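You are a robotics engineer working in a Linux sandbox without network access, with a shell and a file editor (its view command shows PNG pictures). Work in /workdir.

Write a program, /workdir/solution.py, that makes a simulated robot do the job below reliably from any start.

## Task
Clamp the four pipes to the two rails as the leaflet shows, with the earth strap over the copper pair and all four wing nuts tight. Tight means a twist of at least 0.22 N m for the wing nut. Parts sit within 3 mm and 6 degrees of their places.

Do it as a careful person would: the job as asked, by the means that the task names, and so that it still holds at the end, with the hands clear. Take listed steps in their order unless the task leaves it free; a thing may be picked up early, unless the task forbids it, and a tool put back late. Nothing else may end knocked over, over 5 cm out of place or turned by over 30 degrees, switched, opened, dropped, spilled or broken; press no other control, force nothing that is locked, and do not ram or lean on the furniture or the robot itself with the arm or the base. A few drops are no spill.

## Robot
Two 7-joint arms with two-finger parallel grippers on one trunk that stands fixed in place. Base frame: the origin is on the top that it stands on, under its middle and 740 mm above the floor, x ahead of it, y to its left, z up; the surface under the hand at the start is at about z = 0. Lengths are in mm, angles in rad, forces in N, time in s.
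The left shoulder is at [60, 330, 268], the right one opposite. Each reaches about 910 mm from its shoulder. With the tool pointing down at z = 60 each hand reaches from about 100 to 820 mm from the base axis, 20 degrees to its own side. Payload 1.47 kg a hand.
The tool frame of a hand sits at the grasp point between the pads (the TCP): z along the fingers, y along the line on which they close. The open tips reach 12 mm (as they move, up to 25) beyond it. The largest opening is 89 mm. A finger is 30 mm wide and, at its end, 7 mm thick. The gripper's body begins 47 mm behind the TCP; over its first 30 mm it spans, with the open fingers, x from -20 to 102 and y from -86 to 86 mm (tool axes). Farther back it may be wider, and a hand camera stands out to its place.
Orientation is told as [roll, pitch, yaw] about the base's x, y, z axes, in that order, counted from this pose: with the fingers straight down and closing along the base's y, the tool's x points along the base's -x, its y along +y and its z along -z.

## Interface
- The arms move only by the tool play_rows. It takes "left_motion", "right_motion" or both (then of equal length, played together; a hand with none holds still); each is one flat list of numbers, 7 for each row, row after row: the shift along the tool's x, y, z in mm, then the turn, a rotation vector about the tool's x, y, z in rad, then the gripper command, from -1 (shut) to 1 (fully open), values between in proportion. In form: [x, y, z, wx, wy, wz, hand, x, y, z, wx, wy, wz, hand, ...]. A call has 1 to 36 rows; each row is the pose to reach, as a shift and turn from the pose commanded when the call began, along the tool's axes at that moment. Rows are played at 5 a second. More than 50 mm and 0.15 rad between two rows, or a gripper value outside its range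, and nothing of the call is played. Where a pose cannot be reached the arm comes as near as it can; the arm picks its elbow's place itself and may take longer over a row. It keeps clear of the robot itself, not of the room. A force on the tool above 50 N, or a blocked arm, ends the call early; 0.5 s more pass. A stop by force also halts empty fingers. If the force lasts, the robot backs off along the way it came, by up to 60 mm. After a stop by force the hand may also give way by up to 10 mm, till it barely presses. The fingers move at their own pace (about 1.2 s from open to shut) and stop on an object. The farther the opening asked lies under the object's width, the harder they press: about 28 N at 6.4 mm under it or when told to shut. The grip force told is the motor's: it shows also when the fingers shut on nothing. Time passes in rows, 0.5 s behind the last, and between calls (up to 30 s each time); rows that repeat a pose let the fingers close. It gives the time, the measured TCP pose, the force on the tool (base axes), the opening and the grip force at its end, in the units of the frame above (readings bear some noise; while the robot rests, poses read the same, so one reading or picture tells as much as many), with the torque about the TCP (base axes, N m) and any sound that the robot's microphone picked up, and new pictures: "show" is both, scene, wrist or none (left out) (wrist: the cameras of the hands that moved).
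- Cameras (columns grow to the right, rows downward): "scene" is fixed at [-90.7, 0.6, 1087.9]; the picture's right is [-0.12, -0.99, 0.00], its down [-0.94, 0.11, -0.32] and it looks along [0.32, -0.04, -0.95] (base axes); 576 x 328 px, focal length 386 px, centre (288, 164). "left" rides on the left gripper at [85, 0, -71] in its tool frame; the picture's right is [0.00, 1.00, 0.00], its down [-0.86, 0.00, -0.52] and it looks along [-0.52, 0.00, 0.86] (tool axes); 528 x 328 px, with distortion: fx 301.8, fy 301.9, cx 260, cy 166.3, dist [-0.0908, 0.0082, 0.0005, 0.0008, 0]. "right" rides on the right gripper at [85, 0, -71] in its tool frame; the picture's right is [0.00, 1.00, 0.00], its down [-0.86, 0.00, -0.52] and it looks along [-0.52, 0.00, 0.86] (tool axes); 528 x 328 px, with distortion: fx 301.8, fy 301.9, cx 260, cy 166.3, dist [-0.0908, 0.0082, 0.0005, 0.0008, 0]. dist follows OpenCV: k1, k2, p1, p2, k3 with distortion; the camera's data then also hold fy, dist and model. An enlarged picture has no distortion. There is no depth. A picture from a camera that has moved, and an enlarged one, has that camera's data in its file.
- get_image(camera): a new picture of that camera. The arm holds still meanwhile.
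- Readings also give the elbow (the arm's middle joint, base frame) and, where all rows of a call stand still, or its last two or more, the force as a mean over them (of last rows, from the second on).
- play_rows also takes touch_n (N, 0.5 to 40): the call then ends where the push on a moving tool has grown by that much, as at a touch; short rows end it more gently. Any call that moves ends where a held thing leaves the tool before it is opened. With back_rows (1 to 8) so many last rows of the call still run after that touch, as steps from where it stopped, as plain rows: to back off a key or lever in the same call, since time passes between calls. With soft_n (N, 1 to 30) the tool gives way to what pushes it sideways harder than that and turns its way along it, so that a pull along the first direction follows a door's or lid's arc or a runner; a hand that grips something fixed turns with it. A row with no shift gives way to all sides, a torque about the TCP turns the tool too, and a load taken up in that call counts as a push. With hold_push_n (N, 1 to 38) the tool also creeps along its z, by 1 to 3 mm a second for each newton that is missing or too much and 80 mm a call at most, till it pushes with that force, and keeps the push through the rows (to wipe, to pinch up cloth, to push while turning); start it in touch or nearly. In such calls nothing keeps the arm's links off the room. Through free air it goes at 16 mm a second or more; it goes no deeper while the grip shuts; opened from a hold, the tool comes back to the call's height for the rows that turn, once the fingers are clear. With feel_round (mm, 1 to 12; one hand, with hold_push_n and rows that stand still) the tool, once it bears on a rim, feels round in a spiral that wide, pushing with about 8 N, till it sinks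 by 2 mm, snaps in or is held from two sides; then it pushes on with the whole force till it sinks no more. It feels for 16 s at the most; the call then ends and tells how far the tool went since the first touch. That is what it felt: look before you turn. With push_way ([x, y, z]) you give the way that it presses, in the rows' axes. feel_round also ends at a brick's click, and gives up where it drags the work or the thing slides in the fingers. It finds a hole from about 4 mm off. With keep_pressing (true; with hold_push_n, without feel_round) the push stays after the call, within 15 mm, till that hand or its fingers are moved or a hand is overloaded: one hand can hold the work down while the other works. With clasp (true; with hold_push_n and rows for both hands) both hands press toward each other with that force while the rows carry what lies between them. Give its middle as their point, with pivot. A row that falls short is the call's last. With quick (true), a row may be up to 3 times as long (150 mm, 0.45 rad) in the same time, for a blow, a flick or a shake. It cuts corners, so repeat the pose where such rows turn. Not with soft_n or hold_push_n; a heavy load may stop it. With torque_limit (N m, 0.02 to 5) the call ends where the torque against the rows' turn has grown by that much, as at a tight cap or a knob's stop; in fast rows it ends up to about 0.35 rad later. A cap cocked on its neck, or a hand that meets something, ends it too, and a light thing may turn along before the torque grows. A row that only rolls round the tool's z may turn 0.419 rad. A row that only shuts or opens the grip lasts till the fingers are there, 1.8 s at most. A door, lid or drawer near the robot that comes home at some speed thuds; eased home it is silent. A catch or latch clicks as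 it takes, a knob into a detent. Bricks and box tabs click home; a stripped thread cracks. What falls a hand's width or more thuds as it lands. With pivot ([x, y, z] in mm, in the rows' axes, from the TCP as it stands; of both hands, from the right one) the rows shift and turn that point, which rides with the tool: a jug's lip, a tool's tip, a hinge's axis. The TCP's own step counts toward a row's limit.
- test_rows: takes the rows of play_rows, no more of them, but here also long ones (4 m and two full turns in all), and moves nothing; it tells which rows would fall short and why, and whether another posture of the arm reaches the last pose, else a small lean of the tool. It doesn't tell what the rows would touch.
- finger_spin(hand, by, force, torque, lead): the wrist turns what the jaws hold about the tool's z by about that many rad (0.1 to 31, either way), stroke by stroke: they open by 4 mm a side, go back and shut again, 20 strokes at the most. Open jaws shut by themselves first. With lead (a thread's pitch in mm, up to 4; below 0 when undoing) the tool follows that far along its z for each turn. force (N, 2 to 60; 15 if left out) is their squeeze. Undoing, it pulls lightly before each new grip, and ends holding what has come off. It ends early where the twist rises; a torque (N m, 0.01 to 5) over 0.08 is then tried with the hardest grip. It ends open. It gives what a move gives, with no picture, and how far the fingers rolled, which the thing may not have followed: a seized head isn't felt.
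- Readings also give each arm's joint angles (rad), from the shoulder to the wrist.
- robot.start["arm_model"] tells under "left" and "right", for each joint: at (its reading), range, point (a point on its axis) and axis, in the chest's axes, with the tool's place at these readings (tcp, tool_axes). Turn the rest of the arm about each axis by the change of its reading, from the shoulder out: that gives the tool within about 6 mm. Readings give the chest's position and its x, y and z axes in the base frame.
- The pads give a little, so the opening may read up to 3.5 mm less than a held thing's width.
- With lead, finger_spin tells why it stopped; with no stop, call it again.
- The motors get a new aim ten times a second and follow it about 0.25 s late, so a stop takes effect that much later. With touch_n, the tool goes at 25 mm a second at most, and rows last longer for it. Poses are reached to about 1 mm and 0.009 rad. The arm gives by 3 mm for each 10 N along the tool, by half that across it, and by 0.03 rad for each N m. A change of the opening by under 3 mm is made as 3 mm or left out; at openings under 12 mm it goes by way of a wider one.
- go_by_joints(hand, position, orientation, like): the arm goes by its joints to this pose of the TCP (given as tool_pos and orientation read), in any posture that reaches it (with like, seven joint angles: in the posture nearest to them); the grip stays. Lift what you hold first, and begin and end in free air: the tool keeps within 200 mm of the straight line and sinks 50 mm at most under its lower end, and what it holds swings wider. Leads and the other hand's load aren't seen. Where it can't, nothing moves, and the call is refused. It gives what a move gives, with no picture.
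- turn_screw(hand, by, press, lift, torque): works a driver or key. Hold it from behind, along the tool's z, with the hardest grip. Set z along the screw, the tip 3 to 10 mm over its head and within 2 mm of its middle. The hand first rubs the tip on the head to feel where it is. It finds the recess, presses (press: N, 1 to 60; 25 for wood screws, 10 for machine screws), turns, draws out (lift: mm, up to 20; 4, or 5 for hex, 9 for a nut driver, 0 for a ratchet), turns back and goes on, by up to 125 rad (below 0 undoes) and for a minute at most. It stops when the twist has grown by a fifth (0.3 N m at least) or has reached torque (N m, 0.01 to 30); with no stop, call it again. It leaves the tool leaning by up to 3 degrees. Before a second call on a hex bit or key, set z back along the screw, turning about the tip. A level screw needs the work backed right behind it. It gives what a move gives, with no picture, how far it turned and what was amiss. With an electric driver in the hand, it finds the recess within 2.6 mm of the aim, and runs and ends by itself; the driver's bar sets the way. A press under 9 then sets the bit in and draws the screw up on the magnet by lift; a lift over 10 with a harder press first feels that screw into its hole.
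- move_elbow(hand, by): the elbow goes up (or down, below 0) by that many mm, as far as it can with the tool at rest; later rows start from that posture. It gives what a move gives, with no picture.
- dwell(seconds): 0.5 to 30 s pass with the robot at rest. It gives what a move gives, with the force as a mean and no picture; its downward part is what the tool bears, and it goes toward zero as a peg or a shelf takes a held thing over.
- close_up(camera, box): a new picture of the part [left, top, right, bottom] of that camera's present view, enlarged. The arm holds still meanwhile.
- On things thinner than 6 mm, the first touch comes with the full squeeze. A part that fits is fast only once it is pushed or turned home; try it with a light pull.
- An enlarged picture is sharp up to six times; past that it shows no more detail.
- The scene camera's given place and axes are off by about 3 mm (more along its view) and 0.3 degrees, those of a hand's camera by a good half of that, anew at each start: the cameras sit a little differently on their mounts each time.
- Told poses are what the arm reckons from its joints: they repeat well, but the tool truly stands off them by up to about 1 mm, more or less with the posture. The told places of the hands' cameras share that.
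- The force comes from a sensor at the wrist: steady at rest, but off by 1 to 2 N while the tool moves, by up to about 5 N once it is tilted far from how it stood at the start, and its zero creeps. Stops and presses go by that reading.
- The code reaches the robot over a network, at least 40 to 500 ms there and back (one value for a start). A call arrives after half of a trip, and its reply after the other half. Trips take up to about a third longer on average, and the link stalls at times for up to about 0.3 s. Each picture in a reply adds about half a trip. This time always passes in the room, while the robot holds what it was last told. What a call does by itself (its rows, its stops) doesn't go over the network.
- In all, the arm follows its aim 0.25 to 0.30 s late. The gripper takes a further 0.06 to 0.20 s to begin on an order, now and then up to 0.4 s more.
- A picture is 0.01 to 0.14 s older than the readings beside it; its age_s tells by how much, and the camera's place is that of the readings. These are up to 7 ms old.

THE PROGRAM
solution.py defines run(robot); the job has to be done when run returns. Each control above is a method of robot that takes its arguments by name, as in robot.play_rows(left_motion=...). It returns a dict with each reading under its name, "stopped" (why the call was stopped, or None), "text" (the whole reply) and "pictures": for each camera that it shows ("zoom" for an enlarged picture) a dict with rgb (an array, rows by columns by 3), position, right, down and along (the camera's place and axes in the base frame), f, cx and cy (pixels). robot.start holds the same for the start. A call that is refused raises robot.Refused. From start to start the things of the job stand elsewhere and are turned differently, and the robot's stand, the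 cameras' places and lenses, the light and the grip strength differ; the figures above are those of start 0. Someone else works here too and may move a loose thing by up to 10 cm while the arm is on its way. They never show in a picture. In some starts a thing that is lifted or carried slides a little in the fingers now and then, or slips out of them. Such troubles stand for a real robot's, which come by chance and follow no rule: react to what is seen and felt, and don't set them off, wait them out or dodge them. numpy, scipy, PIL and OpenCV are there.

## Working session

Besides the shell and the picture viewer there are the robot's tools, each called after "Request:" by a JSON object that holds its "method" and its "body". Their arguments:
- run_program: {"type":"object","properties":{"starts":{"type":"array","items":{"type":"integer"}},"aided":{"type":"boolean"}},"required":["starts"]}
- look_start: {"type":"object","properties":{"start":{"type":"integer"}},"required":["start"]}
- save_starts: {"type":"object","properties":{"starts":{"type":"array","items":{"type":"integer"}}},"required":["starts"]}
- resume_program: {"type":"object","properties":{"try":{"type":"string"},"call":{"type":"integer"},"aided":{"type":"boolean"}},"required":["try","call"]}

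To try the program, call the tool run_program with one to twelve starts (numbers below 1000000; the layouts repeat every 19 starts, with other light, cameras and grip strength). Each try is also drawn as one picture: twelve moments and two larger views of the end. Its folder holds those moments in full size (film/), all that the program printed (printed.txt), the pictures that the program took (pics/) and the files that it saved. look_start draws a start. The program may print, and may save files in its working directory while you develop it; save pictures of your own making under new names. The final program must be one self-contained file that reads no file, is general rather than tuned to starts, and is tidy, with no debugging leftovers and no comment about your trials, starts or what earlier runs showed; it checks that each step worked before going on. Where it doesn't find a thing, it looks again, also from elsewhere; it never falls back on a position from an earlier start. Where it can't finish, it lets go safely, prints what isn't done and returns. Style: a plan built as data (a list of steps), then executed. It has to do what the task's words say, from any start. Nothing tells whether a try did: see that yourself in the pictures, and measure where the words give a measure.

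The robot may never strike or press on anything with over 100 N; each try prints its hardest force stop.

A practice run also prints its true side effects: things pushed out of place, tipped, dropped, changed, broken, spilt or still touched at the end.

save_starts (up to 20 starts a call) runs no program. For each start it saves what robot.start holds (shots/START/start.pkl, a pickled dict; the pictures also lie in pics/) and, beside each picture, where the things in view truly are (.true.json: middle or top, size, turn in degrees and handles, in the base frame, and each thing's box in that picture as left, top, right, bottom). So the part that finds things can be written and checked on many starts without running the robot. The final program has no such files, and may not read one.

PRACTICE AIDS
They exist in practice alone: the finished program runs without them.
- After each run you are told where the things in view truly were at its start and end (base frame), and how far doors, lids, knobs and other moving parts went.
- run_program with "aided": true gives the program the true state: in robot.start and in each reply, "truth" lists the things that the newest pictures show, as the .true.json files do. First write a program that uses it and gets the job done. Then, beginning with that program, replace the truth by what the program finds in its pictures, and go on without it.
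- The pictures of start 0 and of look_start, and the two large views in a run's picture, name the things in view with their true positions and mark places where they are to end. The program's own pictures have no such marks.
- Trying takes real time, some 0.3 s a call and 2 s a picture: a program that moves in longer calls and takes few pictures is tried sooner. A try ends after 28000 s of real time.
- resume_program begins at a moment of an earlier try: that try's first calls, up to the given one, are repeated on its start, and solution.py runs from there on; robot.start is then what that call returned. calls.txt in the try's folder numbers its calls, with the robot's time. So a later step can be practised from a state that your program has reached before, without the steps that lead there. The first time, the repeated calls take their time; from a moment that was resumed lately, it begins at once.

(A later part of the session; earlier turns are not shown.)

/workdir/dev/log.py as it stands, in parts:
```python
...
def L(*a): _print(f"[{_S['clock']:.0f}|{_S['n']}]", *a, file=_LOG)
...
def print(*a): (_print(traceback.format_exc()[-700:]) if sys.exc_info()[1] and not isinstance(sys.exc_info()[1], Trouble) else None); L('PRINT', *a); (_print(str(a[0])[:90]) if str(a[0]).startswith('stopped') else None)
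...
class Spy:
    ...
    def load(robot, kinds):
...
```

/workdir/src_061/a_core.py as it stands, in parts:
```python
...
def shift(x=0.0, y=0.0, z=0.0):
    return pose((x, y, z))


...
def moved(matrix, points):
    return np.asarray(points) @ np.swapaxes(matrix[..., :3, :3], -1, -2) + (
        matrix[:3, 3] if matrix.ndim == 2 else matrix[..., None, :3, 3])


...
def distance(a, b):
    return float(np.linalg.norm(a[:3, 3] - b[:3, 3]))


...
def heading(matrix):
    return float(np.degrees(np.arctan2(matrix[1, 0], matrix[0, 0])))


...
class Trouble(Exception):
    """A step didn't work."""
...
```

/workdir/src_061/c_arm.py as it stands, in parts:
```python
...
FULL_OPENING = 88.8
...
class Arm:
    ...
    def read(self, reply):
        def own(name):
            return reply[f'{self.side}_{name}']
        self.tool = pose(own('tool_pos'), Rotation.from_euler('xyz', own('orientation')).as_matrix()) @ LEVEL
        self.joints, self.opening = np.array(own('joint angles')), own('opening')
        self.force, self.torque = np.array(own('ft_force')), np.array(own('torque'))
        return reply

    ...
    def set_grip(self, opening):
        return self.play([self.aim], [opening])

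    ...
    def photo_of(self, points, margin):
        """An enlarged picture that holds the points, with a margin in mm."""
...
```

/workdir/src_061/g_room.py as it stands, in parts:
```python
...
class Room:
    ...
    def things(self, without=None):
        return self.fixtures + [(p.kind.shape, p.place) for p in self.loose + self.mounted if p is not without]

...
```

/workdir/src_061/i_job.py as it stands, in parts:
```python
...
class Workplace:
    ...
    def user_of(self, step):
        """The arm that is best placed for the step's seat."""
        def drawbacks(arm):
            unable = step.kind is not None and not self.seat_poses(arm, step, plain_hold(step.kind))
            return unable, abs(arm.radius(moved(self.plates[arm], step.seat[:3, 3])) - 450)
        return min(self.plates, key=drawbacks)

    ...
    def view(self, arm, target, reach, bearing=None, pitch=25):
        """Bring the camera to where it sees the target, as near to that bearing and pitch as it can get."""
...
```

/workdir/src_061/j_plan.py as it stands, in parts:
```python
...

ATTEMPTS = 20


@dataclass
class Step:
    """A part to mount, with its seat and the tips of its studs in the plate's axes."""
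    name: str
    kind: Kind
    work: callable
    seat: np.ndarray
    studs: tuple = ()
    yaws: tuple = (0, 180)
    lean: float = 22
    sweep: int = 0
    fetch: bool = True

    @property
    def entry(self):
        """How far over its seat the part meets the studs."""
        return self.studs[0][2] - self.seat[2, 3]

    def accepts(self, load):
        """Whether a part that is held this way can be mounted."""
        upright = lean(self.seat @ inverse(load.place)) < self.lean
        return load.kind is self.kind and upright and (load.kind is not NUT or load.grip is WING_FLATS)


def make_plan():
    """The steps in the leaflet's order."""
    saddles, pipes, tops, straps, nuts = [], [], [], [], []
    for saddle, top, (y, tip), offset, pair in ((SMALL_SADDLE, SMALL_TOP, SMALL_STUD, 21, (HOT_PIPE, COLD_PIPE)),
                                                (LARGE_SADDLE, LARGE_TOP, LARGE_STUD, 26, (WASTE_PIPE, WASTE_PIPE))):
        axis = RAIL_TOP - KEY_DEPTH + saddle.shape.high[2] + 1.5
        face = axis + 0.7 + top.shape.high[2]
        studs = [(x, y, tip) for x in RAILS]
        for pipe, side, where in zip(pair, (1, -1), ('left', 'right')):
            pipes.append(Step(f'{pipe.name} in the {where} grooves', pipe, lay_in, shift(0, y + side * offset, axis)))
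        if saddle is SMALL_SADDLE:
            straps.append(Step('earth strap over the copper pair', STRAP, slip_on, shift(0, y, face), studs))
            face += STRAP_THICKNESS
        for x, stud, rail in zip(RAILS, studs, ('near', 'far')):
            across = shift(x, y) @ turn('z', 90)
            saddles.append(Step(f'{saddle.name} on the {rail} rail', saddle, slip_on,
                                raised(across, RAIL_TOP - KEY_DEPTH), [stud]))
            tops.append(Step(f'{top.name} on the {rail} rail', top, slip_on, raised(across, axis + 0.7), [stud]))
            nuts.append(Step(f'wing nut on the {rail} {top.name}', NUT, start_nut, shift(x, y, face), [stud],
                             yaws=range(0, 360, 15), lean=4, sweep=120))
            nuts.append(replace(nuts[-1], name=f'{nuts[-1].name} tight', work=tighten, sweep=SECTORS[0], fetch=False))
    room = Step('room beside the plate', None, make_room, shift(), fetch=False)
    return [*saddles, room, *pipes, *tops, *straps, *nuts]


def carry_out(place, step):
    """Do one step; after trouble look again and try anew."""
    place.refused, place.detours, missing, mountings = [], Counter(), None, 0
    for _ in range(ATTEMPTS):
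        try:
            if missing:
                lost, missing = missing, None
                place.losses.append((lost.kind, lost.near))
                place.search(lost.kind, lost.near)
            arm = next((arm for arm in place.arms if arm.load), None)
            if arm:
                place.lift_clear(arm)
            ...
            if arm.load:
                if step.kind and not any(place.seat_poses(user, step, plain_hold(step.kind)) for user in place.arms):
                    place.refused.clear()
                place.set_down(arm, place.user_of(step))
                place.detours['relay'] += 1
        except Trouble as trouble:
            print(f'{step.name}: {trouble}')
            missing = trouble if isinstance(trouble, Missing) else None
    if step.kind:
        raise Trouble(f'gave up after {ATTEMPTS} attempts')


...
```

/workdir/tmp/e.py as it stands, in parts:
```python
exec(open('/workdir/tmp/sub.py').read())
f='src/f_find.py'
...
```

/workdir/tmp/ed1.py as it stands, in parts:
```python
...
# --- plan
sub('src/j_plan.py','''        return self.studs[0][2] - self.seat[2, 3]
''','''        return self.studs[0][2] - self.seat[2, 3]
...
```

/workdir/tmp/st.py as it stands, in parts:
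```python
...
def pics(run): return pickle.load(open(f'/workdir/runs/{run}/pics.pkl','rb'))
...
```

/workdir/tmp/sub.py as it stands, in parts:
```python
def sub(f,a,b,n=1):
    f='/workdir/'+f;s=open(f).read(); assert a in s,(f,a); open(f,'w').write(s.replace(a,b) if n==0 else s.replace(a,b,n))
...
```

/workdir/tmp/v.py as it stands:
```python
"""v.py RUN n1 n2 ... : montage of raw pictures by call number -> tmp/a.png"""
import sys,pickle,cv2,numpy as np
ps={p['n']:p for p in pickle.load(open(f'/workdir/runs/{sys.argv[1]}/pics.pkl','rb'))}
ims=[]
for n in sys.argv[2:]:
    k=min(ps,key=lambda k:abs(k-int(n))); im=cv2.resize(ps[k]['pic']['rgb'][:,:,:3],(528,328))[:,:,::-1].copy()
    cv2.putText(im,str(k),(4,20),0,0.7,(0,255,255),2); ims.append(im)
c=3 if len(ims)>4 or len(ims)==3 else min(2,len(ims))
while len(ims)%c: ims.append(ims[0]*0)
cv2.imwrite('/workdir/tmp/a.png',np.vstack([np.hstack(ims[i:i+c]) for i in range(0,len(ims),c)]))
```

```bash
cd /workdir && cat > tmp/ed.py <<'E'
exec(open('/workdir/tmp/sub.py').read())
open('/workdir/src/i_job.py','a').write('''

def look_over(place, step):
    """See from two sides that every part still sits where it was mounted."""
    arm, room = place.user_of(step), place.room
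    middle = moved(room.plate, (0, 0, 45))
    arm.set_grip(FULL_OPENING)
    pictures = [arm.photo_of(middle[None], 125) for bearing in (45, 225)
                if place.view(arm, middle, 320, heading(room.plate) + bearing, 10)]
    if not pictures:
        raise Trouble('no camera gets a view of the work')
    for part in room.mounted:
        found, borne = fit(pictures, part.kind.shape, part.place, (1, 1, 1, 0.5, 0.5, 1), 3, others=room.things(without=part))
        if borne < 0.3 or distance(found, part.place) > 3:
            raise Trouble(f"a {part.kind.name} doesn't show in its place")
''')
sub('src/j_plan.py','''ATTEMPTS = 20


''','''
''')
sub('src/j_plan.py','''    fetch: bool = True

''','''    fetch: bool = True
    attempts: int = 20
    needed: bool = True

''')
sub('src/j_plan.py','''    room = Step('room beside the plate', None, make_room, shift(), fetch=False)
    return [*saddles, room, *pipes, *tops, *straps, *nuts]''','''    room = Step('room beside the plate', None, make_room, shift(), fetch=False, needed=False)
    check = Step('a last look at the work', None, look_over, shift(), fetch=False, attempts=2)
    return [*saddles, room, *pipes, *tops, *straps, *nuts, check]''')
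sub('src/j_plan.py','range(ATTEMPTS)','range(step.attempts)')
sub('src/j_plan.py','''    if step.kind:
        raise Trouble(f'gave up after {ATTEMPTS} attempts')''','''    if step.needed:
        raise Trouble(f'gave up after {step.attempts} attempts')''')
open('/workdir/dev/log.py','a').write('''
_lo = look_over
def look_over(place, step):
    global fit
    f0, out = fit, []
    def f1(pictures, shape, pl, *a, **k):
        r = f0(pictures, shape, pl, *a, **k); out.append(f'{r[1]:.2f}/{distance(r[0], pl):.1f}'); return r
    fit = f1
    try: _lo(place, step)
    finally: fit = f0; L('LOOK', ' '.join(out))
''')
E
python3 tmp/ed.py && head -8 src/j_plan.py && tmp/mk.sh log && cat tmp/rep.py
```

```text
# ---------------------------------------------------------------------------------------------
# The plan
# ---------------------------------------------------------------------------------------------


@dataclass
class Step:
    """A part to mount, with its seat and the tips of its studs in the plate's axes."""
2560 solution.py
import sys,glob,re,collections
for d in sorted(glob.glob(f'/workdir/runs/{sys.argv[1]}_*')):
    try: t=open(d+'/log.txt').read().split('\n')
    except: print(d,'no log');continue
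    done=sum('PRINT done' in l for l in t)
    print('==',d.split('/')[-1],'done',done,t[-2][:40],'picks',sum('PICK' in l for l in t),'noway',sum('NO WAY' in l for l in t),'search',sum('SEARCH' in l for l in t),'feel',sum('feel_round' in l for l in t))
    c=collections.OrderedDict()
    for l in t:
        if 'PRINT' in l and 'PRINT done' not in l and 'PRINT not done' not in l:
            k,m=l.split(' PRINT ',1); c.setdefault(m[:120],[]).append(k)
    for m,k in c.items(): print('  ',k[0],m,f'x{len(k)}' if len(k)>1 else '')
```

Request:
{"method": "run_program", "body": {"starts": [124,125,126,127,128,129,130,131,132]}}

```text
start 124: the program ran to its end; ended at 1548 s after 934 calls; force stops 0; side effects: none; picture: runs/063_start124/film.png
truly, at the start (base frame, mm): small clamp saddle middle [424.0, -291.0, 11.0], turned 22.0 degrees; small clamp top middle [324.0, -285.0, 11.0], turned -54.0 degrees; hot copper pipe middle [340.0, 153.0, 17.0], turned -90.0 degrees; small clamp top middle [310.0, -393.0, 11.0], turned -138.0 degrees; cold copper pipe middle [340.0, 203.0, 17.0], turned -90.0 degrees; large clamp saddle middle [264.0, -515.0, 14.0], turned 126.0 degrees; large clamp top middle [540.0, -326.0, 13.0], turned -127.0 degrees; waste pipe middle [340.0, 258.0, 22.0], turned -90.0 degrees; large clamp saddle middle [207.0, -379.0, 14.0], turned -131.0 degrees; large clamp top middle [410.0, -421.0, 13.0], turned -86.0 degrees; waste pipe middle [340.0, 319.0, 22.0], turned -90.0 degrees; earth strap middle [135.0, 210.0, 10.0], turned -105.0 degrees; wing nut middle [488.0, 11.0, 7.0], turned 100.0 degrees; wing nut middle [83.0, -146.0, 7.0], turned 8.0 degrees; wing nut middle [125.0, -59.0, 7.0], turned 17.0 degrees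; wing nut middle [460.0, -89.0, 7.0], turned 76.0 degrees
truly, at the end (base frame, mm): small clamp saddle middle [406.0, 2.0, 32.0], turned 90.0 degrees; small clamp top middle [275.0, 2.0, 54.0], turned 90.0 degrees; hot copper pipe middle [339.0, 23.0, 43.0], turned -90.0 degrees; small clamp saddle middle [276.0, 1.0, 32.0], turned -90.0 degrees; small clamp top middle [404.0, 2.0, 53.0], turned -90.0 degrees; cold copper pipe middle [339.0, -19.0, 43.0], turned -90.0 degrees; large clamp saddle middle [275.0, -116.0, 35.0], turned -90.0 degrees; large clamp top middle [405.0, -116.0, 61.0], turned -90.0 degrees; waste pipe middle [340.0, -142.0, 48.0], turned -90.0 degrees; large clamp saddle middle [406.0, -117.0, 35.0], turned 90.0 degrees; large clamp top middle [275.0, -116.0, 61.0], turned 90.0 degrees; waste pipe middle [340.0, -90.0, 48.0], turned -90.0 degrees; earth strap middle [340.0, 3.0, 74.0], turned 0.0 degrees; wing nut middle [275.0, 2.0, 77.0], turned 127.0 degrees; wing nut middle [405.0, -116.0, 84.0], turned 76.0 degrees; wing nut middle [275.0, -116.0, 84.0], turned 138.0 degrees
end 1548.3 892

start 125: the program ran to its end; ended at 1736 s after 886 calls; force stops 0; side effects: none; picture: runs/063_start125/film.png
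truly, at the start (base frame, mm): small clamp top middle [216.0, -286.0, 11.0], turned 44.0 degrees; hot copper pipe middle [340.0, 403.0, 17.0], turned -90.0 degrees; small clamp saddle middle [308.0, 5.0, 11.0], turned -33.0 degrees; small clamp top middle [413.0, -72.0, 11.0], turned -53.0 degrees; cold copper pipe middle [340.0, 453.0, 17.0], turned -90.0 degrees; large clamp saddle middle [120.0, -75.0, 14.0], turned 45.0 degrees; large clamp top middle [378.0, -174.0, 13.0], turned -41.0 degrees; waste pipe middle [340.0, 508.0, 22.0], turned -90.0 degrees; large clamp saddle middle [219.0, -116.0, 14.0], turned -62.0 degrees; large clamp top middle [495.0, -96.0, 13.0], turned -104.0 degrees; waste pipe middle [340.0, 569.0, 22.0], turned -90.0 degrees; earth strap middle [201.0, 350.0, 10.0], turned 86.0 degrees; wing nut middle [170.0, 492.0, 7.0], turned 36.0 degrees; wing nut middle [467.0, 338.0, 7.0], turned 95.0 degrees; wing nut middle [479.0, 108.0, 7.0], turned 112.0 degrees; wing nut middle [143.0, 127.0, 7.0], turned 95.0 degrees
truly, at the end (base frame, mm): small clamp saddle middle [405.0, 252.0, 32.0], turned 90.0 degrees; small clamp top middle [404.0, 252.0, 53.0], turned 90.0 degrees; hot copper pipe middle [339.0, 273.0, 43.0], turned -90.0 degrees; small clamp saddle middle [275.0, 252.0, 32.0], turned 90.0 degrees; small clamp top middle [274.0, 253.0, 54.0], turned 90.0 degrees; cold copper pipe middle [340.0, 231.0, 43.0], turned -90.0 degrees; large clamp saddle middle [406.0, 134.0, 35.0], turned 90.0 degrees; large clamp top middle [405.0, 135.0, 61.0], turned 90.0 degrees; waste pipe middle [341.0, 160.0, 48.0], turned -90.0 degrees; large clamp saddle middle [275.0, 134.0, 35.0], turned -90.0 degrees; large clamp top middle [275.0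, 134.0, 61.0], turned -90.0 degrees; waste pipe middle [340.0, 108.0, 48.0], turned -90.0 degrees; earth strap middle [339.0, 253.0, 74.0], turned 0.0 degrees; wing nut middle [405.0, 134.0, 84.0], turned -131.0 degrees; wing nut middle [405.0, 252.0, 77.0], turned -146.0 degrees; wing nut middle [275.0, 252.0, 77.0], turned 146.0 degrees
end 1735.7 886

start 126: the program ran to its end; ended at 1788 s after 1006 calls; force stops 0; side effects: none; picture: runs/063_start126/film.png
truly, at the start (base frame, mm): small clamp saddle middle [440.0, -332.0, 11.0], turned -50.0 degrees; small clamp top middle [299.0, -592.0, 11.0], turned -13.0 degrees; hot copper pipe middle [340.0, 103.0, 17.0], turned -90.0 degrees; small clamp saddle middle [318.0, -321.0, 11.0], turned -72.0 degrees; small clamp top middle [465.0, -187.0, 11.0], turned 104.0 degrees; cold copper pipe middle [340.0, 153.0, 17.0], turned -90.0 degrees; large clamp saddle middle [252.0, -359.0, 14.0], turned -89.0 degrees; large clamp top middle [115.0, -436.0, 13.0], turned 31.0 degrees; waste pipe middle [340.0, 208.0, 22.0], turned -90.0 degrees; large clamp saddle middle [253.0, -458.0, 14.0], turned -26.0 degrees; large clamp top middle [565.0, -404.0, 13.0], turned 79.0 degrees; waste pipe middle [340.0, 269.0, 22.0], turned -90.0 degrees; earth strap middle [82.0, 180.0, 10.0], turned -18.0 degrees; wing nut middle [172.0, -302.0, 7.0], turned 44.0 degrees; wing nut middle [118.0, -64.0, 7.0], turned -2.0 degrees; wing nut middle [85.0, -118.0, 7.0], turned 1.0 degrees
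truly, at the end (base frame, mm): small clamp saddle middle [275.0, -48.0, 32.0], turned 90.0 degrees; small clamp top middle [405.0, -47.0, 54.0], turned 90.0 degrees; hot copper pipe middle [339.0, -26.0, 43.0], turned -90.0 degrees; small clamp saddle middle [404.0, -47.0, 32.0], turned 90.0 degrees; small clamp top middle [274.0, -48.0, 53.0], turned 90.0 degrees; cold copper pipe middle [340.0, -68.0, 43.0], turned -90.0 degrees; large clamp saddle middle [405.0, -165.0, 35.0], turned 90.0 degrees; large clamp top middle [405.0, -165.0, 61.0], turned 90.0 degrees; waste pipe middle [340.0, -191.0, 48.0], turned -90.0 degrees; large clamp saddle middle [275.0, -165.0, 35.0], turned 90.0 degrees; large clamp top middle [275.0, -165.0, 61.0], turned 90.0 degrees; waste pipe middle [339.0, -139.0, 48.0], turned -90.0 degrees; earth strap middle [339.0, -48.0, 74.0], turned -179.0 degrees; wing nut middle [275.0, -48.0, 77.0], turned 28.0 degrees; wing nut middle [405.0, -166.0, 84.0], turned -98.0 degrees; wing nut middle [405.0, -48.0, 77.0], turned -45.0 degrees
end 1787.4 961

start 127: the program ran to its end; ended at 1691 s after 1004 calls; force stops 0; side effects: none; picture: runs/063_start127/film.png
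truly, at the start (base frame, mm): small clamp saddle middle [54.0, 153.0, 11.0], turned 65.0 degrees; small clamp top middle [142.0, -212.0, 11.0], turned 126.0 degrees; hot copper pipe middle [340.0, 403.0, 17.0], turned -90.0 degrees; small clamp top middle [400.0, -53.0, 11.0], turned 59.0 degrees; cold copper pipe middle [340.0, 453.0, 17.0], turned -90.0 degrees; large clamp saddle middle [239.0, 40.0, 14.0], turned 137.0 degrees; large clamp top middle [472.0, -258.0, 13.0], turned 116.0 degrees; waste pipe middle [340.0, 508.0, 22.0], turned -90.0 degrees; large clamp saddle middle [69.0, -106.0, 14.0], turned 92.0 degrees; large clamp top middle [359.0, -183.0, 13.0], turned -52.0 degrees; waste pipe middle [340.0, 569.0, 22.0], turned -90.0 degrees; earth strap middle [168.0, 447.0, 10.0], turned -112.0 degrees; wing nut middle [464.0, 316.0, 7.0], turned -40.0 degrees; wing nut middle [297.0, -71.0, 7.0], turned 72.0 degrees; wing nut middle [459.0, 33.0, 7.0], turned 141.0 degrees; leaflet middle [617.0, 252.0, 133.0], turned -87.0 degrees
truly, at the end (base frame, mm): small clamp saddle middle [405.0, 252.0, 32.0], turned -90.0 degrees; small clamp top middle [405.0, 252.0, 54.0], turned 90.0 degrees; hot copper pipe middle [340.0, 273.0, 43.0], turned -90.0 degrees; small clamp saddle middle [275.0, 252.0, 32.0], turned 90.0 degrees; small clamp top middle [276.0, 252.0, 53.0], turned 90.0 degrees; cold copper pipe middle [341.0, 231.0, 43.0], turned -90.0 degrees; large clamp saddle middle [405.0, 134.0, 35.0], turned 90.0 degrees; large clamp top middle [405.0, 134.0, 61.0], turned -90.0 degrees; waste pipe middle [339.0, 160.0, 48.0], turned -90.0 degrees; large clamp saddle middle [275.0, 134.0, 35.0], turned 90.0 degrees; large clamp top middle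 [275.0, 134.0, 61.0], turned 90.0 degrees; waste pipe middle [340.0, 108.0, 48.0], turned -90.0 degrees; earth strap middle [341.0, 251.0, 74.0], turned -180.0 degrees; wing nut middle [275.0, 134.0, 84.0], turned 87.0 degrees; wing nut middle [275.0, 252.0, 77.0], turned -154.0 degrees; wing nut middle [405.0, 134.0, 84.0], turned 80.0 degrees
end 1691.2 998

start 128: the program ran to its end; ended at 1061 s after 536 calls; force stops 0; side effects: none; picture: runs/063_start128/film.png
truly, at the start (base frame, mm): small clamp saddle middle [204.0, -448.0, 11.0], turned 99.0 degrees; small clamp top middle [46.0, -604.0, 11.0], turned 65.0 degrees; hot copper pipe middle [340.0, 3.0, 17.0], turned -90.0 degrees; small clamp saddle middle [377.0, -429.0, 11.0], turned -3.0 degrees; small clamp top middle [476.0, -558.0, 11.0], turned 96.0 degrees; cold copper pipe middle [340.0, 53.0, 17.0], turned -90.0 degrees; large clamp saddle middle [186.0, -558.0, 14.0], turned -50.0 degrees; large clamp top middle [368.0, -510.0, 13.0], turned -53.0 degrees; waste pipe middle [340.0, 108.0, 22.0], turned -90.0 degrees; large clamp saddle middle [249.0, -690.0, 14.0], turned -144.0 degrees; large clamp top middle [424.0, -658.0, 13.0], turned -39.0 degrees; waste pipe middle [340.0, 169.0, 22.0], turned -90.0 degrees; earth strap middle [13.0, -132.0, 10.0], turned -57.0 degrees; wing nut middle [200.0, -38.0, 7.0], turned -27.0 degrees; wing nut middle [454.0, -160.0, 7.0], turned -32.0 degrees; wing nut middle [470.0, -383.0, 7.0], turned 149.0 degrees
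truly, at the end (base frame, mm): small clamp saddle middle [204.0, -448.0, 11.0], turned 99.0 degrees; small clamp top middle [46.0, -604.0, 11.0], turned 65.0 degrees; hot copper pipe middle [340.0, 3.0, 17.0], turned -90.0 degrees; small clamp saddle middle [276.0, -148.0, 32.0], turned 90.0 degrees; small clamp top middle [476.0, -558.0, 11.0], turned 96.0 degrees; cold copper pipe middle [340.0, 53.0, 17.0], turned -90.0 degrees; large clamp saddle middle [186.0, -558.0, 14.0], turned -50.0 degrees; large clamp top middle [368.0, -510.0, 13.0], turned -53.0 degrees; waste pipe middle [340.0, 108.0, 22.0], turned -90.0 degrees; large clamp saddle middle [249.0, -690.0, 14.0], turned -144.0 degrees; large clamp top middle [424.0, -658.0, 13.0], turned -39.0 degrees; waste pipe middle [340.0, 169.0, 22.0], turned -90.0 degrees; earth strap middle [13.0, -132.0, 10.0], turned -57.0 degrees; wing nut middle [110.0, -179.0, 7.0], turned -23.0 degrees; wing nut middle [454.0, -160.0, 7.0], turned -32.0 degrees; wing nut middle [470.0, -383.0, 7.0], turned 149.0 degrees
stopped: gave up after 20 attempts
end 1060.3 536

start 129: the program ran to its end; ended at 1765 s after 946 calls; force stops 0; side effects: none; picture: runs/063_start129/film.png
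truly, at the start (base frame, mm): small clamp saddle middle [171.0, -565.0, 11.0], turned -75.0 degrees; small clamp top middle [575.0, -762.0, 11.0], turned -63.0 degrees; hot copper pipe middle [340.0, -197.0, 17.0], turned -90.0 degrees; small clamp saddle middle [293.0, -674.0, 11.0], turned 133.0 degrees; small clamp top middle [456.0, -611.0, 11.0], turned -94.0 degrees; cold copper pipe middle [340.0, -147.0, 17.0], turned -90.0 degrees; large clamp saddle middle [53.0, -579.0, 14.0], turned 72.0 degrees; large clamp top middle [112.0, -740.0, 13.0], turned 100.0 degrees; waste pipe middle [340.0, -92.0, 22.0], turned -90.0 degrees; large clamp saddle middle [203.0, -727.0, 14.0], turned -104.0 degrees; large clamp top middle [393.0, -755.0, 13.0], turned 123.0 degrees; waste pipe middle [340.0, -31.0, 22.0], turned -90.0 degrees; wing nut middle [150.0, -381.0, 7.0], turned 9.0 degrees; wing nut middle [204.0, -295.0, 7.0], turned -124.0 degrees; wing nut middle [233.0, -389.0, 7.0], turned 22.0 degrees; wing nut middle [192.0, -450.0, 7.0], turned -154.0 degrees
truly, at the end (base frame, mm): small clamp saddle middle [405.0, -348.0, 32.0], turned -90.0 degrees; small clamp top middle [404.0, -348.0, 53.0], turned -90.0 degrees; hot copper pipe middle [340.0, -327.0, 43.0], turned -90.0 degrees; small clamp saddle middle [275.0, -348.0, 32.0], turned -90.0 degrees; small clamp top middle [276.0, -347.0, 54.0], turned -90.0 degrees; cold copper pipe middle [339.0, -369.0, 43.0], turned -90.0 degrees; large clamp saddle middle [275.0, -466.0, 35.0], turned 90.0 degrees; large clamp top middle [274.0, -466.0, 61.0], turned 90.0 degrees; waste pipe middle [340.0, -492.0, 48.0], turned -90.0 degrees; large clamp saddle middle [404.0, -466.0, 35.0], turned -90.0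 degrees; large clamp top middle [404.0, -466.0, 61.0], turned 90.0 degrees; waste pipe middle [339.0, -440.0, 48.0], turned -90.0 degrees; earth strap middle [340.0, -347.0, 74.0], turned 0.0 degrees; wing nut middle [405.0, -466.0, 84.0], turned -130.0 degrees; wing nut middle [405.0, -348.0, 77.0], turned 57.0 degrees; wing nut middle [275.0, -466.0, 84.0], turned 92.0 degrees
end 1765.2 946

start 130: the program ran to its end; ended at 1479 s after 851 calls; force stops 0; side effects: none; picture: runs/063_start130/film.png
truly, at the start (base frame, mm): small clamp saddle middle [183.0, -528.0, 11.0], turned -35.0 degrees; small clamp top middle [528.0, -652.0, 11.0], turned -107.0 degrees; hot copper pipe middle [340.0, -97.0, 17.0], turned -90.0 degrees; small clamp saddle middle [351.0, -621.0, 11.0], turned -119.0 degrees; small clamp top middle [342.0, -523.0, 11.0], turned 72.0 degrees; cold copper pipe middle [340.0, -47.0, 17.0], turned -90.0 degrees; large clamp saddle middle [65.0, -689.0, 14.0], turned 171.0 degrees; large clamp top middle [321.0, -733.0, 13.0], turned -143.0 degrees; waste pipe middle [340.0, 8.0, 22.0], turned -90.0 degrees; large clamp saddle middle [53.0, -540.0, 14.0], turned -118.0 degrees; large clamp top middle [466.0, -543.0, 13.0], turned -81.0 degrees; waste pipe middle [340.0, 69.0, 22.0], turned -90.0 degrees; wing nut middle [105.0, -444.0, 7.0], turned 9.0 degrees; wing nut middle [480.0, -283.0, 7.0], turned -156.0 degrees; wing nut middle [195.0, -276.0, 7.0], turned 71.0 degrees; wing nut middle [483.0, -377.0, 7.0], turned -50.0 degrees
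truly, at the end (base frame, mm): small clamp saddle middle [405.0, -248.0, 32.0], turned 90.0 degrees; small clamp top middle [405.0, -247.0, 54.0], turned 90.0 degrees; hot copper pipe middle [339.0, -227.0, 43.0], turned -90.0 degrees; small clamp saddle middle [275.0, -248.0, 32.0], turned -90.0 degrees; small clamp top middle [275.0, -248.0, 53.0], turned -90.0 degrees; cold copper pipe middle [339.0, -269.0, 43.0], turned -90.0 degrees; large clamp saddle middle [275.0, -366.0, 35.0], turned 90.0 degrees; large clamp top middle [275.0, -366.0, 61.0], turned -90.0 degrees; waste pipe middle [339.0, -392.0, 48.0], turned -90.0 degrees; large clamp saddle middle [405.0, -367.0, 35.0], turned -90.0 degrees; large clamp top middle [406.0, -367.0, 61.0], turned -90.0 degrees; waste pipe middle [340.0, -340.0, 48.0], turned -90.0 degrees; earth strap middle [340.0, -248.0, 74.0], turned -179.0 degrees; wing nut middle [275.0, -248.0, 77.0], turned 16.0 degrees; wing nut middle [405.0, -248.0, 77.0], turned -50.0 degrees; wing nut middle [275.0, -366.0, 84.0], turned 98.0 degrees
end 1478.7 851

start 131: the program ran to its end; ended at 1458 s after 890 calls; force stops 0; side effects: none; picture: runs/063_start131/film.png
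truly, at the start (base frame, mm): small clamp saddle middle [454.0, -598.0, 11.0], turned 4.0 degrees; small clamp top middle [466.0, -743.0, 11.0], turned -166.0 degrees; hot copper pipe middle [340.0, -197.0, 17.0], turned -90.0 degrees; small clamp saddle middle [226.0, -641.0, 11.0], turned -19.0 degrees; small clamp top middle [311.0, -683.0, 11.0], turned -106.0 degrees; cold copper pipe middle [340.0, -147.0, 17.0], turned -90.0 degrees; large clamp saddle middle [57.0, -519.0, 14.0], turned -43.0 degrees; large clamp top middle [158.0, -835.0, 13.0], turned -68.0 degrees; waste pipe middle [340.0, -92.0, 22.0], turned -90.0 degrees; large clamp saddle middle [330.0, -794.0, 14.0], turned 110.0 degrees; large clamp top middle [426.0, -888.0, 13.0], turned -26.0 degrees; waste pipe middle [340.0, -31.0, 22.0], turned -90.0 degrees; earth strap middle [175.0, -62.0, 10.0], turned -74.0 degrees; wing nut middle [229.0, -514.0, 7.0], turned 55.0 degrees; wing nut middle [80.0, -739.0, 7.0], turned -66.0 degrees; wing nut middle [212.0, -296.0, 7.0], turned -86.0 degrees
truly, at the end (base frame, mm): small clamp saddle middle [276.0, -348.0, 32.0], turned 90.0 degrees; small clamp top middle [405.0, -347.0, 54.0], turned 90.0 degrees; hot copper pipe middle [340.0, -326.0, 43.0], turned -90.0 degrees; small clamp saddle middle [405.0, -347.0, 32.0], turned -90.0 degrees; small clamp top middle [276.0, -348.0, 53.0], turned -90.0 degrees; cold copper pipe middle [340.0, -368.0, 43.0], turned -90.0 degrees; large clamp saddle middle [275.0, -466.0, 35.0], turned -90.0 degrees; large clamp top middle [276.0, -466.0, 61.0], turned -90.0 degrees; waste pipe middle [340.0, -492.0, 48.0], turned -90.0 degrees; large clamp saddle middle [405.0, -466.0, 35.0], turned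 90.0 degrees; large clamp top middle [405.0, -467.0, 61.0], turned -90.0 degrees; waste pipe middle [340.0, -440.0, 48.0], turned -90.0 degrees; earth strap middle [341.0, -348.0, 74.0], turned -179.0 degrees; wing nut middle [275.0, -348.0, 77.0], turned -157.0 degrees; wing nut middle [405.0, -348.0, 77.0], turned 129.0 degrees; wing nut middle [405.0, -466.0, 84.0], turned 68.0 degrees
end 1457.9 881

start 132: the program ran to its end; ended at 1997 s after 1160 calls; force stops 1, the hardest at 50 N; side effects: none; picture: runs/063_start132/film.png
truly, at the start (base frame, mm): small clamp saddle middle [80.0, -181.0, 11.0], turned -139.0 degrees; small clamp top middle [367.0, -466.0, 11.0], turned 119.0 degrees; hot copper pipe middle [340.0, 3.0, 17.0], turned -90.0 degrees; small clamp saddle middle [212.0, -173.0, 11.0], turned 66.0 degrees; small clamp top middle [484.0, -654.0, 11.0], turned -87.0 degrees; cold copper pipe middle [340.0, 53.0, 17.0], turned -90.0 degrees; large clamp saddle middle [274.0, -531.0, 14.0], turned 104.0 degrees; large clamp top middle [522.0, -549.0, 13.0], turned 97.0 degrees; waste pipe middle [340.0, 108.0, 22.0], turned -90.0 degrees; large clamp saddle middle [226.0, -406.0, 14.0], turned -45.0 degrees; large clamp top middle [366.0, -603.0, 13.0], turned 153.0 degrees; waste pipe middle [340.0, 169.0, 22.0], turned -90.0 degrees; earth strap middle [74.0, 149.0, 10.0], turned 106.0 degrees; wing nut middle [36.0, -464.0, 7.0], turned 143.0 degrees; wing nut middle [118.0, -446.0, 7.0], turned -132.0 degrees; leaflet middle [575.0, -204.0, 133.0], turned -89.0 degrees
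truly, at the end (base frame, mm): small clamp saddle middle [276.0, -148.0, 32.0], turned 90.0 degrees; small clamp top middle [405.0, -147.0, 54.0], turned 91.0 degrees; hot copper pipe middle [338.0, -127.0, 43.0], turned -90.0 degrees; small clamp saddle middle [406.0, -148.0, 32.0], turned 90.0 degrees; small clamp top middle [276.0, -148.0, 53.0], turned 90.0 degrees; cold copper pipe middle [340.0, -169.0, 43.0], turned -90.0 degrees; large clamp saddle middle [276.0, -265.0, 35.0], turned -90.0 degrees; large clamp top middle [276.0, -265.0, 61.0], turned 90.0 degrees; waste pipe middle [340.0, -239.0, 48.0], turned -90.0 degrees; large clamp saddle middle [406.0, -265.0, 35.0], turned -90.0 degrees; large clamp top middle [405.0, -266.0, 61.0], turned -90.0 degrees; waste pipe middle [339.0, -291.0, 48.0], turned -90.0 degrees; earth strap middle [341.0, -148.0, 74.0], turned -179.0 degrees; wing nut middle [275.0, -148.0, 77.0], turned 7.0 degrees; wing nut middle [405.0, -148.0, 77.0], turned -54.0 degrees; wing nut middle [275.0, -266.0, 84.0], turned -60.0 degrees
end 1997.1 1151
```

```bash
cd /workdir && python3 tmp/rep.py 063 | cut -c1-170; grep -h LOOK runs/063_*/log.txt; head -60 runs/063_start128/log.txt | cut -c1-260
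```

```text
== 063_start124 done 23 [1548|892] END cpu 65.936616059 picks 21 noway 2 search 0 feel 0
== 063_start125 done 23 [1736|886] END cpu 73.387123959 picks 21 noway 0 search 0 feel 0
== 063_start126 done 23 [1787|961] END cpu 106.693600063 picks 25 noway 1 search 2 feel 0
   [378|251] room beside the plate: the fingers shut on 0 mm instead of 39 mm 
   [421|267] room beside the plate: the wing nut isn't where it was seen 
== 063_start127 done 23 [1691|998] END cpu 101.247825822 picks 24 noway 0 search 4 feel 0
   [206|144] large saddle on the near rail: the fingers shut on 0 mm instead of 30 mm 
   [211|147] large saddle on the near rail: the large saddle isn't where it was seen 
   [794|587] wing nut on the near small top: the wing nut doesn't catch the thread 
   [795|588] wing nut on the near small top: the left hand doesn't get to the seat x2
   [811|599] wing nut on the near small top: the wing nut isn't where it was seen 
== 063_start128 done 0 [1060|536] END cpu 49.037853367 picks 10 noway 0 search 0 feel 23
   [256|118] small saddle on the near rail: the small saddle stays 56 mm over its seat x4
   [296|139] small saddle on the near rail: the small saddle doesn't sit right x8
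   [340|166] small saddle on the near rail: the small saddle has shifted in the fingers x6
   [1048|531] stopped: gave up after 20 attempts 
== 063_start129 done 23 [1765|946] END cpu 107.701828165 picks 24 noway 0 search 2 feel 1
   [181|115] large saddle on the near rail: the fingers shut on 0 mm instead of 30 mm 
   [219|146] large saddle on the far rail: the large saddle isn't where it was seen 
   [529|329] room beside the plate: the fingers shut on 0 mm instead of 21 mm 
== 063_start130 done 23 [1479|851] END cpu 75.543820727 picks 21 noway 0 search 0 feel 2
== 063_start131 done 23 [1458|881] END cpu 111.9423933 picks 25 noway 0 search 3 feel 1
   [153|116] large saddle on the near rail: the fingers shut on 0 mm instead of 30 mm 
   [183|146] large saddle on the far rail: the large saddle isn't where it was seen 
   [234|189] room beside the plate: the wing nut slipped out of the fingers 
== 063_start132 done 23 [1997|1151] END cpu 214.983088718 picks 27 noway 0 search 9 feel 2
   [132|96] small saddle on the far rail: the small saddle slipped out of the fingers 
   [465|364] small top on the far rail: the small top slipped out of the fingers 
   [606|490] wing nut on the near small top: the wing nut slipped out of the fingers 
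   [950|661] wing nut on the far small top: the wing nut slipped out of the fingers 
[1542|890] LOOK 0.61/0.5 0.75/1.3 0.51/0.9 0.81/0.6 0.78/1.9 0.86/1.3 0.95/1.0 0.94/1.2 0.84/1.6 0.88/1.7 0.91/1.0 0.89/1.3 0.86/1.7 0.82/0.6 0.75/1.2 0.77/0.7 0.82/1.2
[1728|884] LOOK 0.88/0.9 0.64/0.8 0.60/0.8 0.70/1.0 0.81/0.8 0.87/1.0 0.97/1.5 0.89/1.6 0.84/0.8 0.88/1.1 0.90/1.2 0.89/1.0 0.85/0.4 0.78/0.8 0.77/0.9 0.68/1.2 0.74/0.5
[1782|959] LOOK 0.63/0.7 0.60/0.7 0.54/0.6 0.53/0.6 0.78/1.0 0.84/0.7 0.91/1.4 0.91/1.4 0.83/1.5 0.86/0.4 0.89/0.2 0.90/1.0 0.86/0.9 0.81/0.7 0.77/1.5 0.77/0.8 0.73/0.8
[1685|996] LOOK 0.57/1.5 0.78/1.0 0.59/0.9 0.59/0.6 0.84/0.7 0.92/1.2 0.87/0.7 0.87/0.6 0.86/1.6 0.91/1.5 0.90/1.7 0.92/1.6 0.87/2.1 0.81/1.0 0.82/0.9 0.76/0.5 0.76/0.8
[1760|945] LOOK 0.65/1.1 0.83/0.6 0.71/0.8 0.75/0.5 0.88/1.6 0.84/1.8 0.97/1.8 0.87/1.7 0.84/0.8 0.85/0.7 0.89/1.2 0.88/0.7 0.88/0.8 0.76/0.9 0.78/0.6 0.78/1.0 0.73/0.6
[1473|849] LOOK 0.68/0.6 0.56/0.4 0.64/0.2 0.59/1.1 0.85/1.4 0.90/0.4 0.89/0.5 0.86/0.7 0.82/1.2 0.84/1.4 0.89/1.7 0.87/1.9 0.83/0.2 0.80/1.3 0.77/0.4 0.79/0.5 0.73/0.5
[1454|880] LOOK 0.75/0.4 0.77/1.0 0.58/0.8 0.61/0.9 0.84/1.3 0.89/1.1 0.95/1.1 0.92/0.9 0.86/0.6 0.82/1.1 0.89/1.6 0.83/2.0 0.86/1.3 0.78/0.4 0.77/0.8 0.75/0.4 0.67/0.3
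[1991|1149] LOOK 0.56/1.7 0.58/0.4 0.61/0.4 0.62/0.4 0.80/1.7 0.88/0.3 0.88/0.5 0.87/0.6 0.82/1.6 0.88/1.9 0.94/1.5 0.87/1.3 0.84/0.7 0.82/1.1 0.83/0.8 0.79/2.1 0.78/0.4
[90|45] cal right [0. 0. 0. 0. 0. 0.] None
[117|58] cal left [-0.4  0.2  0.5 -0.  -0.   0. ] [ 341.1 -215.8    0.2] b-0 l180
[117|58] survey cold pipe [340.  54.] 0.39; earth strap [  15. -136.] 0.63; hot pipe [340.   4.] 0.38; large saddle [ 249. -686.] 0.91; large saddle [ 185. -554.] 0.73; large top [ 367. -506.] 0.88; large top [ 423. -655.] 0.85; small saddle [ 380. -434.] 0.93
[135|66] inspect small saddle [ 374.3 -431.8   10.9] moved [-5.5  2.1 -0.1] q1.00 up1.00 
[138|68] PICK small saddle right w 30.0 [ 374.3 -431.8   32.7] b-3 l0 cost 5.5 relay
[141|69]     play r {'touch_n': 4} [ 374.1 -431.3   32.7] F [-0.1  0.   0. ] Tz 0.0 w 46.5 q7 -0.257 
[144|72]   load [-1.  -0.2 -0.3 -0.1  0.7 -0. ] borne 0.60 w29.9 
[158|78]     play r {'touch_n': 3} [520.   -9.7  33.8] F [0.3 0.2 0.6] Tz 0.01 w 29.9 q7 -0.983 ['st 14 (right hand): touch']
[161|80] SET DOWN [520.2 -10.1  11. ]
[190|93] inspect small saddle [520.1  -5.7  10.9] moved [-0.1  4.4 -0.1] q1.00 up1.00 
[194|95] PICK small saddle left w 30.0 [520.1  -5.7  32.7] b-90 l0 cost 1.7 direct
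[196|96]     play l {'touch_n': 4} [519.8  -5.5  33.1] F [-0.1 -0.3 -0.1] Tz -0.01 w 46.0 q7 -0.923 
[200|99]   load [ 0.2 -0.5 -0.5  0.1 -0.5 -0.1] borne 0.99 w29.9 
[210|107]   stud [-3.  -1.6  0. ] 0.46
[213|110]   stud [ 2.4 -1.   0. ] 0.44
[213|111]   load [ 0. -0.  0.  0.  0. -0.] borne 0.99 w29.9 
[218|113]     play l {'touch_n': 4} [ 273.3 -155.5  110.3] F [-0.1 -0.2  0.3] Tz -0.01 w 29.9 q7 -0.414 ['st 4 (left hand): touch']
[218|113]   lowered over 56.3 (from 64.3) [ 0.4 -0.9]
[220|114]     play l {'touch_n': 6} [ 273.3 -155.5  110.3] F [-0.2  0.   0.2] Tz -0.01 w 29.9 q7 -0.414 ['st 3 (left hand): touch']
[220|115]   load [-0.  -0.   0.1 -0.   0.   0. ] borne 0.99 w29.9 
[238|116]     play l {'hold_push_n': 6, 'feel_round': 4} [ 271.6 -153.1  110.2] F [0.3 0.2 5.8] Tz -0.01 w 29.9 q7 -0.415 ['the left tool went since the first touch: [-1.4, 2.2, -0.1]']
[238|117]   load [-0.  0.  0.  0. -0.  0.] borne 0.99 w29.9 
[256|118]     play l {'hold_push_n': 12, 'feel_round': 4} [ 271.2 -153.2  110.2] F [-1.5 -0.2  7.2] Tz 0.01 w 29.9 q7 -0.419 ['the left tool went since the first touch: [-0.4, -0.2, 0.0]']
[256|118] PRINT small saddle on the near rail: the small saddle stays 56 mm over its seat
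[262|125]   stud [-3.  -1.6  0. ] 0.46
[264|128]   stud [ 1.8 -1.8  0. ] 0.41
[264|129]   load [ 0.  0. -0.  0. -0. -0.] borne 1.00 w29.9 
[270|131]     play l {'touch_n': 4} [ 273.2 -154.7  110.3] F [-0.3  0.3  0.5] Tz -0.01 w 29.9 q7 -0.401 ['st 4 (left hand): touch']
[270|131]   lowered over 56.3 (from 64.3) [0.4 0. ]
[272|132]     play l {'touch_n': 6} [ 273.5 -155.3  110.4] F [-0.2  0.3  0.5] Tz 0.0 w 29.9 q7 -0.4 ['st 3 (left hand): touch']
[272|133]   load [-0. -0.  0. -0.  0.  0.] borne 0.99 w29.9 
[291|134]     play l {'hold_push_n': 6, 'feel_round': 4} [ 275.9 -147.8   54.4] F [-0.5  0.2  0.3] Tz 0.0 w 29.9 q7 -0.401 ['the left tool went since the first touch: [2.5, 8.0, -55.7]', 'st 3 (left hand): it sank and bears again, or is held from two sides']
[291|134]   seated 0.5 [-0.5  0.2  0.3]
[296|139] PRINT small saddle on the near rail: the small saddle doesn't sit right
[303|143] inspect small saddle [ 276.2 -148.    31.2] moved [-0.1  0.2  0. ] q0.88 up1.00 
[305|145] PICK small saddle left w 30.0 [ 276.2 -148.    53.3] b-90 l0 cost 1.6 direct
[308|146]     play l {'touch_n': 4} [ 276.1 -148.1   53.1] F [ 0.  -0.2 -0.2] Tz -0.01 w 45.5 q7 -0.415 
[313|150]   load [-0.1 -0.5  0.1 -0.  -0.   0.1] borne 0.97 w29.9 
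[318|156]   stud [-3.1 -1.8  0. ] 0.47
[320|159]   stud [ 2.1 -1.6  0. ] 0.45
[320|160]   load [-0.1 -0.   0.1 -0.   0.1  0. ] borne 0.99 w29.9 
[326|162]     play l {'touch_n': 4} [ 272.8 -155.   108.9] F [-0.5  0.3  0.2] Tz -0.01 w 29.9 q7 -0.414 ['st 4 (left hand): touch']
[326|162]   lowered over 56.0 (from 64.3) [0.2 0.1]
[327|163]     play l {'touch_n': 6} [ 272.8 -155.1  108.9] F [0.1 0.  0. ] Tz -0.01 w 29.9 q7 -0.412 ['st 3 (left hand): touch']
[327|164]   load [-0.1 -0.   0.  -0.1  0.   0. ] borne 0.99 w29.9 
[340|165]     play l {'hold_push_n': 6, 'feel_round': 4} [ 265.2 -150.2  109. ] F [-0.9 -1.7  5.3] Tz -0.02 w 29.9 q7 -0.41 ['the left tool went since the first touch: [-8.2, 5.6, -0.1]']
[340|166]   load [ 0.1  0.  -0.2 -0.  -0.1 -0.1] borne 0.99 w29.9 
[340|166] PRINT small saddle on the near rail: the small saddle has shifted in the fingers
[347|173]   stud [-2.9 -1.6  0. ] 0.47
[349|176]   stud [ 2.1 -1.5  0. ] 0.41
[349|177]   load [-0.1 -0.   0.1  0.   0.   0. ] borne 0.98 w29.9 
[355|179]     play l {'touch_n': 4} [ 273.2 -155.2  109.1] F [0.1 0.  0.1] Tz -0.02 w 29.9 q7 -0.415 ['st 5 (left hand): touch']
[355|179]   lowered over 56.2 (from 64.3) [ 0.2 -0.3]
[356|180]     play l {'touch_n': 6} [ 273.1 -155.1  109.2] F [0.1 0.2 0.3] Tz -0.02 w 29.9 q7 -0.415 ['st 3 (left hand): touch']
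[356|181]   load [-0. -0.  0. -0.  0.  0.] borne 0.99 w29.9 
[370|182]     play l {'hold_push_n': 6, 'feel_round': 4} [ 265.9 -152.4  109. ] F [-0.9 -1.7  5.1] Tz -0.02 w 29.9 q7 -0.408 ['the left tool went since the first touch: [-7.5, 3.3, -0.1]']
[370|183]   load [ 0.1  0.  -0.1 -0.  -0.1 -0.1] borne 0.99 w29.9 
[370|183] PRINT small saddle on the near rail: the small saddle has shifted in the fingers
[376|190]   stud [-2.6 -1.9  0. ] 0.47
[379|193]   stud [ 2.  -1.5  0. ] 0.43
```

```bash
cd /workdir && python3 - <<'E'
import pickle
ps=pickle.load(open('runs/063_start128/pics.pkl','rb'))
print([(p['n'],p['side']) for p in ps[:45]])
E
python3 tmp/v.py 063_start128 5 12 25 40 43 49 51 54 57
```

```text
[(5, 'right'), (6, 'right'), (8, 'right'), (9, 'right'), (11, 'right'), (12, 'right'), (14, 'right'), (15, 'right'), (17, 'right'), (18, 'right'), (22, 'left'), (23, 'left'), (25, 'left'), (26, 'left'), (28, 'left'), (29, 'left'), (31, 'left'), (32, 'left'), (34, 'left'), (35, 'left'), (39, 'right'), (41, 'right'), (43, 'right'), (45, 'right'), (52, 'left'), (54, 'left'), (56, 'left'), (58, 'left'), (66, 'right'), (72, 'right'), (93, 'left'), (99, 'left'), (107, 'left'), (110, 'left'), (111, 'left'), (115, 'left'), (117, 'left'), (125, 'left'), (128, 'left'), (129, 'left'), (133, 'left'), (139, 'left'), (143, 'left'), (150, 'left'), (156, 'left')]
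```

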